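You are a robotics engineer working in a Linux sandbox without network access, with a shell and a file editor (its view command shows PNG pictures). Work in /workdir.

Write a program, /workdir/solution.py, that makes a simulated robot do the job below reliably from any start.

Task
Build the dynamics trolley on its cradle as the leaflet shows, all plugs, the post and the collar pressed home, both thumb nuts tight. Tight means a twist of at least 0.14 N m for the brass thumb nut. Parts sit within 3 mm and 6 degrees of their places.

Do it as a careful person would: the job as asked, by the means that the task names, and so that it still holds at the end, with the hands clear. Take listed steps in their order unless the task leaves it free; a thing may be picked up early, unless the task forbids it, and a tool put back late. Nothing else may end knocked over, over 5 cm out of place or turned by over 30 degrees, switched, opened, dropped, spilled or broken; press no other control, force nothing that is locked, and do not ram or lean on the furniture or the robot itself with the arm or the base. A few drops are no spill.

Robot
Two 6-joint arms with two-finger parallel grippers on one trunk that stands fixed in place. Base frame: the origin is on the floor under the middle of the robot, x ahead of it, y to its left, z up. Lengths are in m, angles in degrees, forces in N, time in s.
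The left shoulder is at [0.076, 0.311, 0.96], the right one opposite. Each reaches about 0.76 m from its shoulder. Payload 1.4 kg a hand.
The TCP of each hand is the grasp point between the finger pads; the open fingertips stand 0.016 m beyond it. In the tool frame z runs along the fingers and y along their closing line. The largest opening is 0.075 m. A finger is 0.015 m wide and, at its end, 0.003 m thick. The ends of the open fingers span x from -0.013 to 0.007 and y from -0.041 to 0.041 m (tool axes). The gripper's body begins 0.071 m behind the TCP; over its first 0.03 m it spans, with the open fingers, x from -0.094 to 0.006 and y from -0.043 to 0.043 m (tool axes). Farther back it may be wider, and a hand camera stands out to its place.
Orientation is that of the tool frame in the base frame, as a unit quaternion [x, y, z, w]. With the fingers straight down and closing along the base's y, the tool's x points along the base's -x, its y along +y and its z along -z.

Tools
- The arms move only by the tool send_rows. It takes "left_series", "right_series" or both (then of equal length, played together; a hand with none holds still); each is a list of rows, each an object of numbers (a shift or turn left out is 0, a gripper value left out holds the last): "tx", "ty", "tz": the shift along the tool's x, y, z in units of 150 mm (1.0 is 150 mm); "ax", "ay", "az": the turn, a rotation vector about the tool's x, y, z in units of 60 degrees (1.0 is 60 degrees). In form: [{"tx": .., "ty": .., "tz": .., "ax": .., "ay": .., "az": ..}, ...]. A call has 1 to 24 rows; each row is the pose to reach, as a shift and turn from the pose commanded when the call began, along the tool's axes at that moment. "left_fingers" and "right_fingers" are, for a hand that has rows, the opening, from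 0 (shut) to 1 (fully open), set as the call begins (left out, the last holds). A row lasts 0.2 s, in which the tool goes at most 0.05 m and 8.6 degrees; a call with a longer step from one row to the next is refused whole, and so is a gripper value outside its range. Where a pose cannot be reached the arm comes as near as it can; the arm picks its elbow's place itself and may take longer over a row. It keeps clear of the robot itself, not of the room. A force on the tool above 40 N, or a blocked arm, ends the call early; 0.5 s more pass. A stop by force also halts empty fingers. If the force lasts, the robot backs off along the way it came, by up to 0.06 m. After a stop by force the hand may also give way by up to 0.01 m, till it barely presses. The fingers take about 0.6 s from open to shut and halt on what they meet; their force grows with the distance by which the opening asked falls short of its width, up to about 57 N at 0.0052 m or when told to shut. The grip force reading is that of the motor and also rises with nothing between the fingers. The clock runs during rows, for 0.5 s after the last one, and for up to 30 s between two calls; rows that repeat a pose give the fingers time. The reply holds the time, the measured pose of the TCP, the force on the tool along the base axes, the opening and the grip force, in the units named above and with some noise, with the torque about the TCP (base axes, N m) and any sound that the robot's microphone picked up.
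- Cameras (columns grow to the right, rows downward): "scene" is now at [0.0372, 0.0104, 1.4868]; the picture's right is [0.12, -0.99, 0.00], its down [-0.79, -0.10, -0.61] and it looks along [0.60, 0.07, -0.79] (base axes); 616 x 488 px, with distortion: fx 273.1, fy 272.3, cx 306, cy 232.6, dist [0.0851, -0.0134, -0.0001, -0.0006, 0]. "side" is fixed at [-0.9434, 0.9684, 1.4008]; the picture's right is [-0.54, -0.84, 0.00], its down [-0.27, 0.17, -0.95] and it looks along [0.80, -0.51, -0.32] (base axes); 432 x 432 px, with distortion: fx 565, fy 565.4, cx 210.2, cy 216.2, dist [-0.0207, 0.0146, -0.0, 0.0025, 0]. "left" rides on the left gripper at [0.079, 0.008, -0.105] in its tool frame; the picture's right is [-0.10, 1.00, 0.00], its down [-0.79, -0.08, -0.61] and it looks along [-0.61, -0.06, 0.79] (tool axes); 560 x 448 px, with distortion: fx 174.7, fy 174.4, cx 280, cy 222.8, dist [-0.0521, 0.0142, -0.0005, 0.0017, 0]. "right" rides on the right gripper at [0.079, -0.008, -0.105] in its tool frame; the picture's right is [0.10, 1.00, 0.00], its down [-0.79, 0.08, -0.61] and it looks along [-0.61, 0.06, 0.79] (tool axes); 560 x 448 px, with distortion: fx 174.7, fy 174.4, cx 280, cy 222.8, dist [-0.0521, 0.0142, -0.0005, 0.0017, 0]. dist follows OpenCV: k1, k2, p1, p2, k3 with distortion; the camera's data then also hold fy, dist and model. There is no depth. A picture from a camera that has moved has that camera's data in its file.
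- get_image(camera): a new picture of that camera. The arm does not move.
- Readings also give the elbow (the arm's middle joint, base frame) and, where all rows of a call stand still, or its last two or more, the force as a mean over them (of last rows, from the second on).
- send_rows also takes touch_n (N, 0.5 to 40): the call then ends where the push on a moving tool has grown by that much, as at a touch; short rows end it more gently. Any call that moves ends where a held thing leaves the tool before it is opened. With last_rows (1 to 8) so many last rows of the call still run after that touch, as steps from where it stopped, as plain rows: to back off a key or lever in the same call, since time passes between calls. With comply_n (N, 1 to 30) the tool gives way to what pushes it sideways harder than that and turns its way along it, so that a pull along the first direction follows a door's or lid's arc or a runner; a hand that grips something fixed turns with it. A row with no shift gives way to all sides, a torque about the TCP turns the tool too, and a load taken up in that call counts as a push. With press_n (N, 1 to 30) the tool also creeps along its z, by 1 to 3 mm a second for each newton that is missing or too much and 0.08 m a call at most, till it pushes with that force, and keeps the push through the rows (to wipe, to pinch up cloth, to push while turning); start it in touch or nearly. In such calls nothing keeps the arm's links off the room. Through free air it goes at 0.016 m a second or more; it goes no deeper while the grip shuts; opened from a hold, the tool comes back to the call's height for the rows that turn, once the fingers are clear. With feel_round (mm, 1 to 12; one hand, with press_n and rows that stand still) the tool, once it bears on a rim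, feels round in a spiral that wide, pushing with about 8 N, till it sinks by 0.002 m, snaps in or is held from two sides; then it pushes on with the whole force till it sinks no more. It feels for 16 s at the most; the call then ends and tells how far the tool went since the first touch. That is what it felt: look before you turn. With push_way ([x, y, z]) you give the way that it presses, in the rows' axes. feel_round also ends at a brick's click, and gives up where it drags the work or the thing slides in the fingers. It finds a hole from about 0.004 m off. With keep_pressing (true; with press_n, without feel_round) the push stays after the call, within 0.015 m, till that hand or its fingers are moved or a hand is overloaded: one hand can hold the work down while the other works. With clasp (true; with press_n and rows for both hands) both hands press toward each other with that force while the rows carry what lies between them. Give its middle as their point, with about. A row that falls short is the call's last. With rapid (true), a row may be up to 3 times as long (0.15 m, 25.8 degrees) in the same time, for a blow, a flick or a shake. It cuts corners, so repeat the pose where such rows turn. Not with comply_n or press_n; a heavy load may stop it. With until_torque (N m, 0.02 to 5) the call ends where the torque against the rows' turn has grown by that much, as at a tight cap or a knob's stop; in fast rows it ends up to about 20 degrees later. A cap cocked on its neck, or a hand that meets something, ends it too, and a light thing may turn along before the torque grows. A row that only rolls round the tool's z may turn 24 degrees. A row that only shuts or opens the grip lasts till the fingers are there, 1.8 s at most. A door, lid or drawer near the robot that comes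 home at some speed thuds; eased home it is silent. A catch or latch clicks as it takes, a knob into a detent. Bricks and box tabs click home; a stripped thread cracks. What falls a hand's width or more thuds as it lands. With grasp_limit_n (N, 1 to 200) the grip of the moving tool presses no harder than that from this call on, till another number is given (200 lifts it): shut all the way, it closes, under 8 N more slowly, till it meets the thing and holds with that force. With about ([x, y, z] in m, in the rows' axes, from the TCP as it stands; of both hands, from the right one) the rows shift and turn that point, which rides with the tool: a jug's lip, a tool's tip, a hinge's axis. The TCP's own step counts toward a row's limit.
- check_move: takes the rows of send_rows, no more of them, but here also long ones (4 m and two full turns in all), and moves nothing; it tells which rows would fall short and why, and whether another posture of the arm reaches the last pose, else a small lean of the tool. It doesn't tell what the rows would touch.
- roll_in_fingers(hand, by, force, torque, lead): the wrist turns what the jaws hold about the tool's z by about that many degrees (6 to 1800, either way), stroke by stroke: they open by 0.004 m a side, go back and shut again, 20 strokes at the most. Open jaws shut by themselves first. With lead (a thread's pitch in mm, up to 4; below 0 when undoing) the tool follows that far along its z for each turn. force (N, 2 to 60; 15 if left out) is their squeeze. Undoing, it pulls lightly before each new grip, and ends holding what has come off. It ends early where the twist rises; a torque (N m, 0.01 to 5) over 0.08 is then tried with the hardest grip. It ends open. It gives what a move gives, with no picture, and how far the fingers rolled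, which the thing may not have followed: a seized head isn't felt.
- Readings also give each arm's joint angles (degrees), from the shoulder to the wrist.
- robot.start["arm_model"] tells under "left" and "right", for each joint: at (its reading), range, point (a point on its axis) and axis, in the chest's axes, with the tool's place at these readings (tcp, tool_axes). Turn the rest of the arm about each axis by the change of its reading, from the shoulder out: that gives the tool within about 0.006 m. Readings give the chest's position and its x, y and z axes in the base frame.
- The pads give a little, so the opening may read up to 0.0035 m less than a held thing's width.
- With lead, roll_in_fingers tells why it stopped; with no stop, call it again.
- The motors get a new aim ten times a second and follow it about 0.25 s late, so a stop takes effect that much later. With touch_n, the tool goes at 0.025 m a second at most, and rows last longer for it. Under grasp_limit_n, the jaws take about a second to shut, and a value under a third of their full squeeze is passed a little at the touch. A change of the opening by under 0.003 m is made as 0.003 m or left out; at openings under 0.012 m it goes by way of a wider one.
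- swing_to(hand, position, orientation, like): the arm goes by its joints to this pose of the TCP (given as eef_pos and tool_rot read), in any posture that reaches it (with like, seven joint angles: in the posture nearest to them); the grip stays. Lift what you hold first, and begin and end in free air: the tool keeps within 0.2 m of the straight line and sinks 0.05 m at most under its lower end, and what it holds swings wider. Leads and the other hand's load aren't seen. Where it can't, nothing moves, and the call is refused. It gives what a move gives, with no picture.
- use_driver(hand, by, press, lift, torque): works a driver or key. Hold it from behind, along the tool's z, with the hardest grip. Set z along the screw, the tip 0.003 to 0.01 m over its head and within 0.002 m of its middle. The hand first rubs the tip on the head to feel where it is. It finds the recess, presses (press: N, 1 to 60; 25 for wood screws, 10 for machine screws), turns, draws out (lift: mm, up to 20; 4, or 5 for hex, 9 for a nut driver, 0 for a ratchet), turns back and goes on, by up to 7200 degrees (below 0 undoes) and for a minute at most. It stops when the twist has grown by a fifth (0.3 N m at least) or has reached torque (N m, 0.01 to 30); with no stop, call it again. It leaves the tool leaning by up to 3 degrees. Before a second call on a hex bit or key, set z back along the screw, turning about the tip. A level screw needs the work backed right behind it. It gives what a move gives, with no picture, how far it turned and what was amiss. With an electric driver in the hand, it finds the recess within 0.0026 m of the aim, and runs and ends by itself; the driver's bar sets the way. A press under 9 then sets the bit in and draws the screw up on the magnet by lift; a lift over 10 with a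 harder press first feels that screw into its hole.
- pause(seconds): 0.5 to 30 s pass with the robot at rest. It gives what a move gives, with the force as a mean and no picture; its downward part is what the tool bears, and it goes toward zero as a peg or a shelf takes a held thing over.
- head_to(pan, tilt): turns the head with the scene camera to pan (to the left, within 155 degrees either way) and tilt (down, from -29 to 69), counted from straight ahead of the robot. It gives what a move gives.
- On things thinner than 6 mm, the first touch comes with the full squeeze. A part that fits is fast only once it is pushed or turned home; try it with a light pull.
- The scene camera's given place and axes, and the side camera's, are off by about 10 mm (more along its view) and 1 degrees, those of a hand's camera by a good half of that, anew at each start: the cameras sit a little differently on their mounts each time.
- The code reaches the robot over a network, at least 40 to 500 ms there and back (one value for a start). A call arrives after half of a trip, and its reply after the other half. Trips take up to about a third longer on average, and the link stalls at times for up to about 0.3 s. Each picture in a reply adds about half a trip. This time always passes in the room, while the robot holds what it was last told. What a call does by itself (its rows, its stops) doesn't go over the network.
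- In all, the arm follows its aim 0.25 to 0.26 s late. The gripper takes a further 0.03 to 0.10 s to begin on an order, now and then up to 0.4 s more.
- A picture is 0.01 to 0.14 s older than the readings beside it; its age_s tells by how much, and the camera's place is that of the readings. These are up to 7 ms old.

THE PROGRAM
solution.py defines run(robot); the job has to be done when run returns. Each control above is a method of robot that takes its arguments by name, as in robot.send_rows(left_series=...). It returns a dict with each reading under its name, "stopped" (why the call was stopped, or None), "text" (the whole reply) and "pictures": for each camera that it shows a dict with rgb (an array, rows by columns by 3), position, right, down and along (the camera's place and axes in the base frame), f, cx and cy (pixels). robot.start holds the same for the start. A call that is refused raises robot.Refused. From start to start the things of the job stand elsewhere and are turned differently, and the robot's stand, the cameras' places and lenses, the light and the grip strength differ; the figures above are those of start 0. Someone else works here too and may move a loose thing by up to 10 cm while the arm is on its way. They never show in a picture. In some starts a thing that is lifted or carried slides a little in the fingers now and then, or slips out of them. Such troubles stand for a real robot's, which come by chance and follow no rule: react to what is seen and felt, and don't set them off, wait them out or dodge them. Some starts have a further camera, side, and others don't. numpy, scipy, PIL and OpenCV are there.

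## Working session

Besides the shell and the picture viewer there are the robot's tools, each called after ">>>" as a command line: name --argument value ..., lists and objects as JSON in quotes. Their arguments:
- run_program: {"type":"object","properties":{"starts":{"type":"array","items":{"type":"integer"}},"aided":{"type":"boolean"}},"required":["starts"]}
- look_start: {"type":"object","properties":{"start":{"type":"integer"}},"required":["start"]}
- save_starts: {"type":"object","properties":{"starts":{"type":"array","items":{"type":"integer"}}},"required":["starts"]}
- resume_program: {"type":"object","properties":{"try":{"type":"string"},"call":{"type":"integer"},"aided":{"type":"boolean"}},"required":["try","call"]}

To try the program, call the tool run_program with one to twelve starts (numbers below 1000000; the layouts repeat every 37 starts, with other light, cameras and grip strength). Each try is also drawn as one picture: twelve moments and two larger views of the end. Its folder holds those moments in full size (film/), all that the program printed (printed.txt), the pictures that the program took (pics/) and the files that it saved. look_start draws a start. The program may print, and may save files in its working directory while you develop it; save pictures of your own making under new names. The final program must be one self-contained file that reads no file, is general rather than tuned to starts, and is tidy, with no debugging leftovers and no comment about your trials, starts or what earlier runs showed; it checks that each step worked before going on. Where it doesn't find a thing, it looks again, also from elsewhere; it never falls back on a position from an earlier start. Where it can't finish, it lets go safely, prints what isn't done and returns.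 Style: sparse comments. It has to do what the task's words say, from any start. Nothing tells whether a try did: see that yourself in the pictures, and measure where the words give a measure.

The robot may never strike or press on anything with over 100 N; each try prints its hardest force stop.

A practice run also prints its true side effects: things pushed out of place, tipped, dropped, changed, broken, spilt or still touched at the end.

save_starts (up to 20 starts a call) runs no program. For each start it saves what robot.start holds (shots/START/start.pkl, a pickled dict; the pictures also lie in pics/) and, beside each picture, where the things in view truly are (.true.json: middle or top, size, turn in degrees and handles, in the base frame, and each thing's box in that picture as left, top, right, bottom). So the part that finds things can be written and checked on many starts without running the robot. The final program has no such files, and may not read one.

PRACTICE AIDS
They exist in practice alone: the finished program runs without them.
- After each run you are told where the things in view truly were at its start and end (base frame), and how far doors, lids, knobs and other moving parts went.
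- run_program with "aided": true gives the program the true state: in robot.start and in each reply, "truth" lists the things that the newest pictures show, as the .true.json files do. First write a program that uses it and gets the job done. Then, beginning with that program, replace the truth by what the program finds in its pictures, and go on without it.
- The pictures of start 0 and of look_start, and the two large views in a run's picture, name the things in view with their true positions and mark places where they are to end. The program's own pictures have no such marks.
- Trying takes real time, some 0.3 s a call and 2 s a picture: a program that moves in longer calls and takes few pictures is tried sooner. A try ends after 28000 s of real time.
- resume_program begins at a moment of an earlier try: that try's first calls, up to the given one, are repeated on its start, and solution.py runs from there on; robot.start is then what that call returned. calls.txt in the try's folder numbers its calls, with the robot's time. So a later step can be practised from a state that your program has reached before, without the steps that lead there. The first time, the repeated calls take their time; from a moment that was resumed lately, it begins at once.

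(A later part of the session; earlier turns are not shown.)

View /workdir/tmp/a.png

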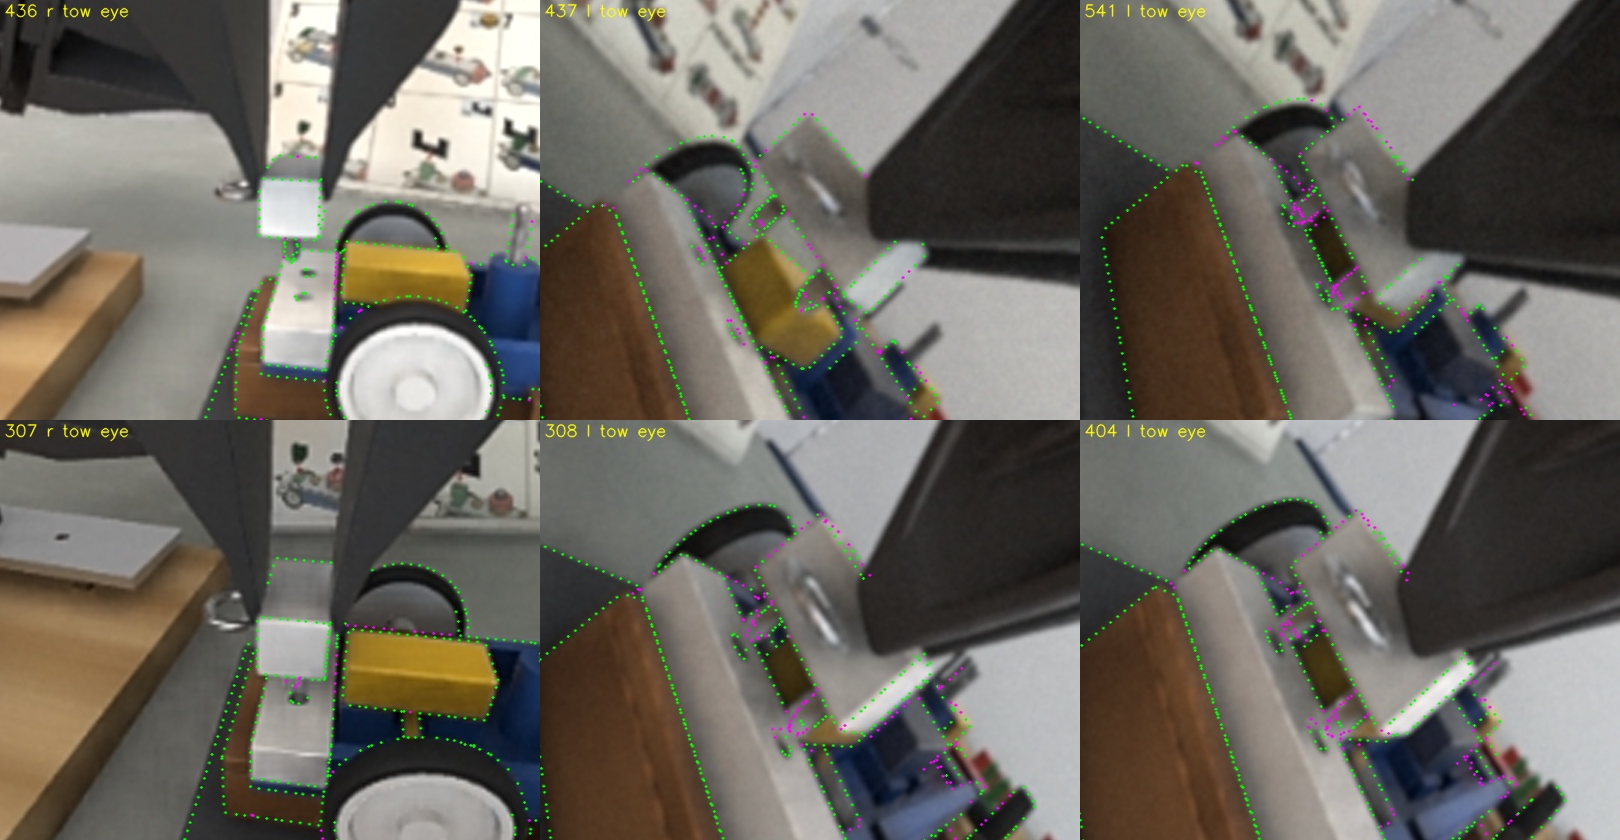

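```bash
cd /workdir && ls && wc -l src/* && cat tmp/sp.py
```

```text
dev
pics
runs
shots
solution.py
src
start0
tmp
   219 src/a_geom.py
   185 src/b_models.py
   142 src/c_view.py
    71 src/d_chain.py
   176 src/e_belief.py
   137 src/f_hand.py
   265 src/g_cell.py
   381 src/h_find.py
   207 src/i_plan.py
   626 src/j_build.py
    91 src/k_turn.py
   167 src/l_run.py
  2667 total
import sys; sys.path.insert(0,'/workdir/dev')
from lib import *
Dev=talkative(TOP)
ims=[]
for d in sorted(glob.glob('/workdir/runs/03[679]_*')):
    L=calls(d); run=os.path.basename(d)
    ns=sorted(int(os.path.basename(f)[1:-4]) for f in glob.glob(d+'/s[0-9]*.pkl')); done=set()
    for n,v in L.items():
        if v[0]=='head_to' and (v[1]['pan'],v[1]['tilt'])==(0,52) and n>6 and os.path.exists(f'{d}/raw/{n+1:04d}.pkl'):
            s=max(k for k in ns if k<n)
            if s in done: continue
            done.add(s); c=load(f'{d}/s{s}.pkl'); k=sum(p.seated for p in c.parts); name=STEPS[k][0]
            if name=='keeper' and len(sys.argv)<2: continue
            part=min((p for p in c.parts if p.name==name and not p.seated),key=lambda p:not p.found)
            get=lambda n:Picture(pickle.load(open(f'{d}/raw/{n:04d}.pkl','rb'))['pictures']['scene'])
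            nom=[b.pose@pl for b,(e,pls) in zip(c.boards,BOARDS) for _,pl in pls]
            c.memories=[(get(6).tones(0.7),[nom[c.parts.index(b)] if b in c.parts else b.pose for b in c.things])]
            part.rested=nom[c.parts.index(part)]; c.lose(part); P=get(n+1)
            def overview(*a):
                c.head.put(None,P.stated,np.zeros(6)); c.head.loosen(spread((8,8,15),1.0),P.stated); return P
            c.overview=overview; c.park=lambda:None
            st=Finder.strange; got=[]
            def strange(*a): r=st(c,*a); got.append(r); return r
            c.strange=strange
            g=c.likely_spots(part); spots=[next(g)]; grid_,like=got[0]
            for sp in g:
                if len(got)>1: break
                spots.append(sp)
            old=[l.split('inspect')[1][:70].strip() for l in open(d+'/log.txt') if ' inspect ' in l and n<int(l.split()[0][1:])<n+12]
            print(run,n,name,[fmt(s[:2],0) for s in spots],'| old',old[:1])
            im=np.clip(like[:190,60:480]*255,0,255).astype(np.uint8); im=cv2.cvtColor(im,cv2.COLOR_GRAY2BGR)
            for j,sp in enumerate(spots): cv2.circle(im,(int((sp[1]+800)/3-60),int((sp[0]-170)/3)),9,[(0,255,0),(255,128,0),(0,0,255),(0,0,255)][j],1)
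            ims.append(lab(np.ascontiguousarray(im[::-1,::-1]),f'{run[-3:]} {name}'))
grid(ims,4)
```

```bash
cd /workdir && cat src/h_find.py
```

```text
class Finder(Cell):
    """Finds the cradle, the boards and the parts."""

    HEAD_POSES = ((0, 52), (20, 48), (-20, 48), (0, 62))

    def __init__(self, robot):
        super().__init__(robot)
        self.kinds, self.parts, self.boards, self.memories = make_kinds(), [], [], []
        self.cradle = self.add('cradle', cradle_shape(), self.table, np.eye(4))
        self.chassis = self.add('chassis', chassis_shape(), self.cradle, np.eye(4), (0.6, 0.6, 0.2), (0.1, 0.1, 0.5))
        for extras, places in BOARDS:
            board = self.add('board', Shape(BOARD, *extras), self.table, np.eye(4))
            board.place = None
            self.boards.append(board)
            for name, place in places:
                kind = self.kinds[name]
                part = self.add(name, kind.shape, board, place, (0.6, 0.6, 0.3), (0.4, 0.4, 0.5))
                part.kind, part.turned, part.tries = kind, 0, 0
                part.seated = part.snapped = part.forced = part.stuck = part.slid = False
                self.parts.append(part)
        self.knob = self.add('stand', self.kinds['stand'].shape, self.boards[1], at(0, -25, 22))
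        self.knob.kind = self.kinds['stand']

    def add(self, name, shape, parent, local, shift=0, degrees=0):
        body = Body(self.belief, name, shape, parent, local, np.zeros(6))
        body.loosen(spread(shift, degrees))
        body.found, body.missed, body.failed = True, [], []
        self.things.append(body)
        return body

    def family(self, body):
        return [body] + [member for child in self.things if child.parent is body for member in self.family(child)]

    def park(self):
        for hand in self.hands:
            if np.abs(hand.q - hand.home).max() > 0.1:
                self.travel(hand, hand.home)

    def overview(self, pan, tilt):
        self.call(self.robot.head_to, pan=pan, tilt=tilt)
        picture = self.take_picture(None)
        self.head.put(None, picture.stated, np.zeros(6))
        self.head.loosen(spread((8, 8, 15), 1.0), picture.stated)
        return picture

    def top_view(self, picture, camera, height):
        """Points in a level plane over the table, and their tones as under a neutral light."""
        grid = np.stack(np.meshgrid(np.arange(170, 900, 3.0), np.arange(-800, 800, 3.0), TABLE + height, indexing='ij'), -1)[:, :, 0]
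        local = apply(inv(camera.pose), grid)
        uv = picture.project(local)
        tones, seen = lookup(picture.tones(0.7), uv), picture.inside(uv) & (local[..., 2] > 0)
        middle = seen & (np.abs(grid[..., 0] - 520) < 220) & (np.abs(grid[..., 1]) < 650)
        tones = tones - np.median(tones[middle], 0) + tone(1.07 * np.array(GREY))
        return grid, np.where(seen[..., None], tones, 9)

    @staticmethod
    def spots(grid, likeness, size, count):
        """The middles of the best patches of about that size."""
        score = cv2.GaussianBlur(likeness.astype(np.float32), (0, 0), size / 10)
        for _ in range(count):
            k = np.unravel_index(score.argmax(), score.shape)
            if score[k] > 0.08:
                yield grid[k]
            score[norm(grid - grid[k]) < size] = 0

    def guess(self, picture, camera, body, poses, reach, blur):
        """Tries the body at each pose with level shifts within reach; returns the best scores and shifted poses."""
        bodies, scores, shifted = self.bodies(), np.zeros(len(poses)), list(poses)
        wanted = [bodies.index(b) for b in self.family(body)]
        for n, pose in enumerate(poses):
            body.local = inv(body.parent.pose) @ pose
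            outline = Outline(picture, camera.pose, [(b.shape, b.pose) for b in bodies], wanted, 2.0)
            if len(outline.uv) >= 10:
                pick = self.belief.random.permutation(len(outline.uv))[:160]
                slope = outline.slope[pick, :, :2]
                line = np.linspace(-reach, reach, min(int(reach * np.median(norm(slope)) / blur) * 2 + 3, 31))
                shifts = np.array(list(itertools.product(line, line)))
                uv = outline.uv[pick] + np.einsum('nij,kj->kni', slope, shifts)
                score = (outline.match(uv, blur, 1.2 * blur + 0.5, pick) - 0.15).sum(1) / np.sqrt(len(pick))
                scores[n], shifted[n] = score.max(), at(*shifts[score.argmax()]) @ pose
        body.local = inv(body.parent.pose) @ shifted[scores.argmax()]
        return scores, shifted

    def viewpoints(self, hand, point, distance, aside=-0.3):
        """Tool poses from which the hand's camera sees the point clear of the fingers, the sight lines, and their lengths."""
        heading = np.degrees(np.arctan2(*(point - hand.chain.points[0])[1::-1]))
        yaws = np.array([at(*point) @ turn(EZ, heading + a) for a in range(-100, 101, 20)])
        pitches = np.array([turn(EY, 180 - a) for a in range(-15, 106, 15)])
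        rolls = np.array([turn(EZ, a) for a in range(-120, 121, 30)])
        backs = np.array([at(*-hand.mount[:3, 3] - k * distance * unit(np.array([aside, 0, 1]))) for k in (1, 1.2, 1.45, 1.75, 2.1)])
        tools = (yaws[:, None, None, None] @ pitches[:, None, None] @ rolls[:, None] @ backs).reshape(-1, 4, 4)
        tools = tools[hand.room(tools) > 8]
        if len(tools):
            tools = tools[self.gaps(tools, hand_points(hand.name, hand.opening, False), 25) >= 25]
        sights = point - (tools @ hand.mount)[:, :3, 3]
        return tools, unit(sights), norm(sights)

    def view(self, hand, point, distance, choice=0):
        """Takes the camera to a viewpoint; each choice looks from another side."""
        tools, sights, lengths = self.viewpoints(hand, point, distance)
        costs = 50 * (lengths / distance + sights[:, 2]) + 0.15 * np.degrees(np.abs(hand.joints(tools) - hand.home)[:, 3:]).sum(1)
        for _ in range(choice if len(tools) else 0):
            costs += 100 * (sights @ sights[costs.argmin()] > 0.83)
        for T in tools[np.argsort(costs)]:
            if self.clearance(hand, [hand.joints(T)], 20)[0] >= 20:
                self.travel(hand, T)
                return True
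        return False

    def nearest_hands(self, point):
        return sorted(self.hands, key=lambda hand: norm(hand.chain.points[0] - point))

    def on_table(self):
        return [b for root in [self.cradle] + self.boards + self.parts if root.parent is self.table and root.found for b in self.family(root)]

    def surroundings(self, part):
        root = part
        while root.parent in self.things:
            root = root.parent
        if root is part and part.parent not in self.hands:
            return [b for b in self.on_table() if b is not part and norm(b.pose[:3, 3] - part.pose[:3, 3]) < 300]
        return [b for b in self.family(root) if b is not part]

    def showing(self, part, eyes):
        """How well a part's edges match the last pictures of some hands."""
        bodies, total, count = self.bodies(), 0, 0
        for eye in eyes:
            outline = Outline(eye.picture, eye.camera.pose, [(b.shape, b.pose) for b in bodies], [bodies.index(part)])
            if len(outline.uv):
                share = min(len(outline.uv), 60)
                total, count = total + share * outline.match().mean(), count + share
        return total / (count + 5)

    def locate(self, part, eyes, guesses, frame=None, trust=1):
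        """Fits a part to those pictures from one guess after another, till it shows well.

        A guess is a place and its doubt; trust is put in the first one."""
        before, best = self.belief.save(), (-np.inf, None, None)
        for n, (local, doubt) in enumerate(guesses):
            for order in itertools.permutations(eyes) if n else [eyes]:
                self.belief.restore(before)
                part.local = local
                part.loosen(doubt, frame)
                for eye in order:
                    self.belief.fit(eye.picture, eye.camera, self.bodies(), [part])
                score, jump = self.showing(part, eyes), norm((part.local - local)[:3] @ np.r_[part.shape.centre, 1])
                merit = score - 0.01 * jump - 0.03 * max(jump - 9, 0)
                merit -= 0.16 * trust / len(eyes) + 0.15 * (n > 2) if n else 0.01 * jump
                if merit > best[0]:
                    best = merit, score, self.belief.save()
            if best[0] > (0.63 if n < 2 else 0.2) and (n or trust):
                break
        self.belief.restore(best[2])
        return best[1]

    def find_fixtures(self):
        fixtures = [(self.cradle, BLUE, 45, 150)] + [(board, WOOD, 22, 260) for board in self.boards]
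        for pan, tilt in self.HEAD_POSES:
            picture = self.overview(pan, tilt)
            for body, *_ in fixtures:
                body.local = at(z=-2000)
            for body, colour, height, size in fixtures:
                grid, tones = self.top_view(picture, self.head, height)
                spots = self.spots(grid, likeness(tones, colour), size, 3)
                poses = [at(x, y, TABLE) @ turn(EZ, yaw) for x, y, _ in spots for yaw in range(-138, -40, 6)]
                self.guess(picture, self.head, body, poses, 36, 1.6)
                body.put(self.table, body.local, spread((25, 25, 0.2), (0.05, 0.05, 4)))
            scores = self.belief.see(picture, self.head, self.bodies(), self.on_table())
            if all(scores.get(body, 0) > 0.45 for body, *_ in fixtures):
                self.table.shape, self.room.shape = room_shapes(*self.cradle.pose[:2, 3])
                return scores
        raise Trouble('the cradle and the boards were not found')

    def look_over(self, hand, fixture):
        for choice in range(3):
            self.view(hand, fixture.middle, 270, choice)
            scores = self.look(hand, *self.family(fixture))
            if scores.get(fixture, 0) > 0.45:
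                return scores
        raise Trouble(f'the {hand.name} camera does not show the {fixture.name}')

    def survey(self):
        for hand in self.hands:
            self.swing(hand, hand.q)
        for hand in self.hands:
            self.travel(hand, hand.home)
        seen = self.find_fixtures()
        for hand, board in zip(self.hands, sorted(self.boards, key=lambda b: -b.pose[1, 3])):
            for fixture in (board, self.cradle):
                seen.update((body, max(score, seen.get(body, 0))) for body, score in self.look_over(hand, fixture).items())
            self.travel(hand, hand.home)
        for part in self.parts:
            if seen.get(part, 0) < 0.25:
                self.lose(part)
        for board in self.boards:
            board.place = inv(self.cradle.pose) @ board.pose

    def lose(self, part):
        """Takes a part out of the known scene, and keeps where it has last been and where it has last rested."""
        if part.found:
            part.near = part.middle
            part.rested = part.rested if part.parent in self.hands else part.pose
        part.put(self.table, at(z=-2000), np.zeros(6))
        part.found = False

    def memorise(self):
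        """Keeps the first and the latest picture of the table, against which a strayed part shows."""
        self.park()
        self.memories[1:] = [(self.overview(*self.HEAD_POSES[0]).tones(0.7), [body.pose for body in self.things])]

    def news(self, picture, tones, poses):
        """How much each pixel has changed since such a picture, but for where known things have come or gone."""
        change = picture.tones(0.7) - tones
        change = np.clip(10 * norm(change - np.median(change, (0, 1))) - 0.3, 0, 1).astype(np.float32)
        for body, pose in zip(self.things, poses):
            for T in (pose, body.pose) if norm((pose - body.pose)[:3, 3]) > 8 else ():
                hull = cv2.convexHull(picture.project(apply(inv(self.head.pose) @ T, body.shape.corners)).astype(np.int32))
                cv2.polylines(cv2.fillConvexPoly(change, hull, 0), [hull], True, 0, 5)
        return change

    def strange(self, picture, colour, memories):
        """Where on the table the head sees a change, or a small patch of a colour, that nothing known explains."""
        grid, tones = self.top_view(picture, self.head, 18)
        eye = self.head.pose[:3, 3]
        colours = cast(eye, unit(grid - eye).reshape(-1, 3), [(b.shape, b.pose) for b in self.bodies()])[2].reshape(grid.shape)
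        known = tone(cv2.GaussianBlur(np.abs(colours).astype(np.float32), (0, 0), 1))
        way = tone(np.array(colour)) - known
        share = np.clip(((tones - known) * way).sum(-1) / ((way ** 2).sum(-1) + 0.03), 0, 1.3)
        like = np.minimum(share, 1) * np.exp(-0.5 * (norm(tones - known - share[..., None] * way) / 0.2) ** 2)
        plain = (colours[..., 0] >= 0) & (self.table.shape.distance(apply(inv(self.table.pose), grid), 30) < 19)
        like = np.maximum(like - cv2.medianBlur((like * plain * 255).astype(np.uint8), 25) / 255, 0)
        if memories:
            change = np.mean([self.news(picture, *memory) for memory in memories], 0)
            like = 0.5 * like + lookup(change, picture.project(apply(inv(self.head.pose), grid)))[..., 0]
        return grid, like * plain

    def likely_spots(self, part):
        """The spots, on the head's sight lines, at which a lost part may be."""
        for n, (pan, tilt) in enumerate(self.HEAD_POSES):
            self.park()
            picture = self.overview(pan, tilt)
            self.belief.see(picture, self.head, self.bodies(), self.on_table())
            grid, like = self.strange(picture, part.kind.colour, [] if n else self.memories)
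            like *= 0.3 + 0.7 * np.exp(-(norm((grid - part.near)[..., :2]) / 200) ** 4)
            spots = list(self.spots(grid, like, 30, 3))
            for k, reach in itertools.product(range(len(spots)), (2, 1.2) if part.kind.shape.radius > 40 else ()):
                spots[k] = np.average(grid, (0, 1), like ** 2 * (norm(grid - spots[k]) < reach * part.kind.shape.radius))
            eye, middle = self.head.pose[:3, 3], apply(part.rested, part.kind.shape.centre)
            spots.insert(1, eye + (middle - eye) * (grid[0, 0, 2] - eye[2]) / (middle[2] - eye[2]))
            yield from spots

    def floors(self, spot):
        """The places on the table, or on what stands there, over which the head would see a small thing at that spot."""
        sight = self.head.pose[:3, 3] - spot
        line = spot + np.arange(0, 96, 4.0)[:, None] * sight / sight[2]
        columns = line[:, None] - np.arange(0, 22.0)[:, None] * EZ
        solid = self.gaps(np.eye(4), columns[:, :, None], 1) < 0.5
        found = [np.r_[spot[:2], self.table.pose[2, 3]]] if not solid[0, :15].any() else []
        for column, hits in zip(columns, solid):
            floor = column[hits.argmax()]
            if hits.argmax() > 4 and all(abs(floor[2] - other[2]) > 5 for other in found):
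                found.append(floor)
        return np.array(found[:5] or [np.r_[spot[:2], TABLE + height] for height in (0, 22)])

    def inspect(self, part, spot):
        """Looks at a spot from two sides and puts the part there as it fits best; returns the evidence that it is there."""
        hand, floors, kind, size = self.nearest_hands(spot)[0], self.floors(spot), part.kind, part.kind.shape.radius
        notch, middle = min(10, 500 / size), apply(part.rested, kind.shape.centre)
        poses = [at(*floor) @ turn(EZ, yaw) @ rest for floor in floors for rest in resting_poses(kind)
                 if not (kind.plug and rest[2, 2] > 0.97 and floor[2] < TABLE + 5)
                 for yaw in np.arange(0, notch if kind.round and abs(rest[2, 2]) > 0.9 else 360, notch)]
        if norm(floors - middle).min() < size + 25:
            poses += [at(*middle) @ turn(EZ, k * notch / 2) @ at(*-middle) @ part.rested for k in range(-8, 9)]
        total, views = 0, []
        for second in (False, True):
            self.lose(part)
            point = apply(poses[0], kind.shape.centre) if second else floors.mean(0) + 10 * EZ
            if not self.view(hand, point, max(170, 2.2 * size), second + len(part.missed) % 3):
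                return 0
            self.look(hand, *self.on_table())
            views.append((hand.picture, hand.camera.pose))
            reach, blur = (5, 1.0) if second else (max(22, 0.35 * size), 1.6)
            scores, poses = self.guess(hand.picture, hand.camera, part, poses, reach, blur)
            order = np.argsort(-(total + scores))[:50]
            total, poses = (total + scores)[order], [poses[k] for k in order]
        part.put(self.table, inv(self.table.pose) @ poses[0], spread((2, 2, 0.8), (1.5, 1.5, 5)))
        score = self.belief.see(hand.picture, hand.camera, self.bodies(), [part]).get(part, 0)
        self.mind_pins(part, views)
        margin = np.r_[part.middle - self.table.shape.low[0], self.table.shape.high[0] - part.middle][[0, 1, 3, 4]].min()
        return (0.5 * score + 0.06 * total[0] - 0.2 * self.was_missed(part)) * (margin > 2)

    @staticmethod
    def was_missed(part):
        """Whether the part could not be had where it is thought to be."""
        return any(norm(place - part.middle) < 25 for place in part.missed)

    def mind_pins(self, part, views):
        """A loose plug's block looks the same several ways round. Its shiny pins and eye, which show as faint streaks, tell which."""
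        if part.name not in ('keeper', 'tow eye', 'buffer') or part.pose[2, 2] > 0.97:
            return
        shape, turns = part.shape, [np.eye(4), turn(EX, 180)]
        wires = [(middle + z * EZ, EZ) for middle in shape.centres[-4::2] for z in range(-4, 2)]
        if part.name == 'tow eye':
            wires += [(shape.centres[1] + 6 * R[:3, 0], R[:3, 1]) for R in (turn(EZ, a) for a in range(80, 281, 20))]
            turns = [T @ turn(EY, a) for T in turns for a in range(0, 360, 90)]
        places, ways = np.array(wires).swapaxes(0, 1)

        def evidence(local):
            pose, total = part.parent.pose @ local, 0
            if apply(pose, shape.corners)[:, 2].min() < apply(part.pose, shape.corners)[:, 2].min() - 2:
                return -np.inf
            points, scene = apply(pose, places), [(shape, pose)] + [(b.shape, b.pose) for b in self.things if b is not part]
            for picture, camera in views:
                sights = unit(points - camera[:3, 3])
                body, solid, _ = cast(camera[:3, 3], sights, scene)
                lines = points[:, None] + unit(np.cross(sights, ways @ pose[:3, :3].T))[:, None] * np.arange(-5, 6)[:, None]
                tones = lookup(picture.tones(0.5), picture.project(apply(inv(camera), lines)))[..., 0]
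                streaks = np.abs(tones - np.linspace(tones[:, 0], tones[:, -1], 11, axis=1))[:, 2:-2].max(1)
                clear = (body == 0) & (solid > 0) & (np.abs(tones[:, 0] - tones[:, -1]) < 0.3)
                total += (np.minimum(streaks, 0.35) - 0.11) @ clear
            return total

        best = max((part.local @ at(*shape.centres[0]) @ T @ at(*-shape.centres[0]) for T in turns), key=evidence)
        if angle(best, part.local) > 45:
            part.put(part.parent, best, spread((1, 1, 0.6), (1.5, 1.5, 2)))

    def search(self, part):
        """Inspects one likely spot after another; returns the hand that has found the part."""
        self.lose(part)
        tried, sure = [], max(part.kind.shows, 0.1) + 0.35

        def is_at(spot, least):
            evidence = self.inspect(part, spot)
            tried.append((evidence, spot))
            if evidence <= least:
                self.lose(part)
            part.found = evidence > least
            return part.found

        for spot in self.likely_spots(part):
            if all(norm(spot - other) > 15 for _, other in tried) and is_at(spot, sure):
                return self.nearest_hands(spot)[0]
        evidence, spot = max(tried, key=lambda entry: entry[0], default=(0, None))
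        if evidence > sure - 0.15 and is_at(spot, sure - 0.2):
            return self.nearest_hands(spot)[0]
        raise Trouble(f'the {part.name} was not found')

    def refind(self, part):
        """Looks from two sides whether a part is about where it should be, and searches for it if not; returns the hand that looked."""
        doubts = sum((part.parent is self.table, self.was_missed(part), part.kind.shows < 0))
        if part.found and doubts < 2:
            part.loosen(spread((3, 3, 2), 5))
            point = part.middle
            hand, scores, views = self.nearest_hands(point)[0], [], []
            for choice in range(2):
                if self.view(hand, point, 170, choice):
                    scores.append(self.look(hand, *self.surroundings(part), part).get(part, 0))
                    views.append((hand.picture, hand.camera.pose))
            if scores and max(scores) > part.kind.shows + 0.2 and np.mean(scores) > part.kind.shows + 0.08:
                self.mind_pins(part, views)
                return hand
        return self.search(part)


def resting_poses(kind):
    """The ways in which a part can lie on a level surface, with its middle over the origin."""
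    hard = [s for s in kind.shape.solids if s.hard]
    middle = np.average([s.corners.mean(0) for s in hard], 0, [s.hull.volume for s in hard])
    planes = Solid(np.vstack([s.corners for s in hard]), None).planes
    heights = -(planes[:, :3] @ middle + planes[:, 3])
    poses, downs = [], []
    for k in np.argsort(heights):
        down = planes[k, :3]
        stable = (planes[:, :3] @ (middle + heights[k] * down) + planes[:, 3]).max() < 0.01
        if stable and all((kind.same[:, :3, :3] @ other @ down).max() < 0.97 for other in downs):
            downs.append(down)
            T = np.eye(4)
            side = unit(np.cross(down, (0.36, 0.48, 0.8)))
            T[:3, :3] = side, np.cross(side, down), -down
            poses.append(at(z=heights[k]) @ T @ at(*-middle))
    return poses
```

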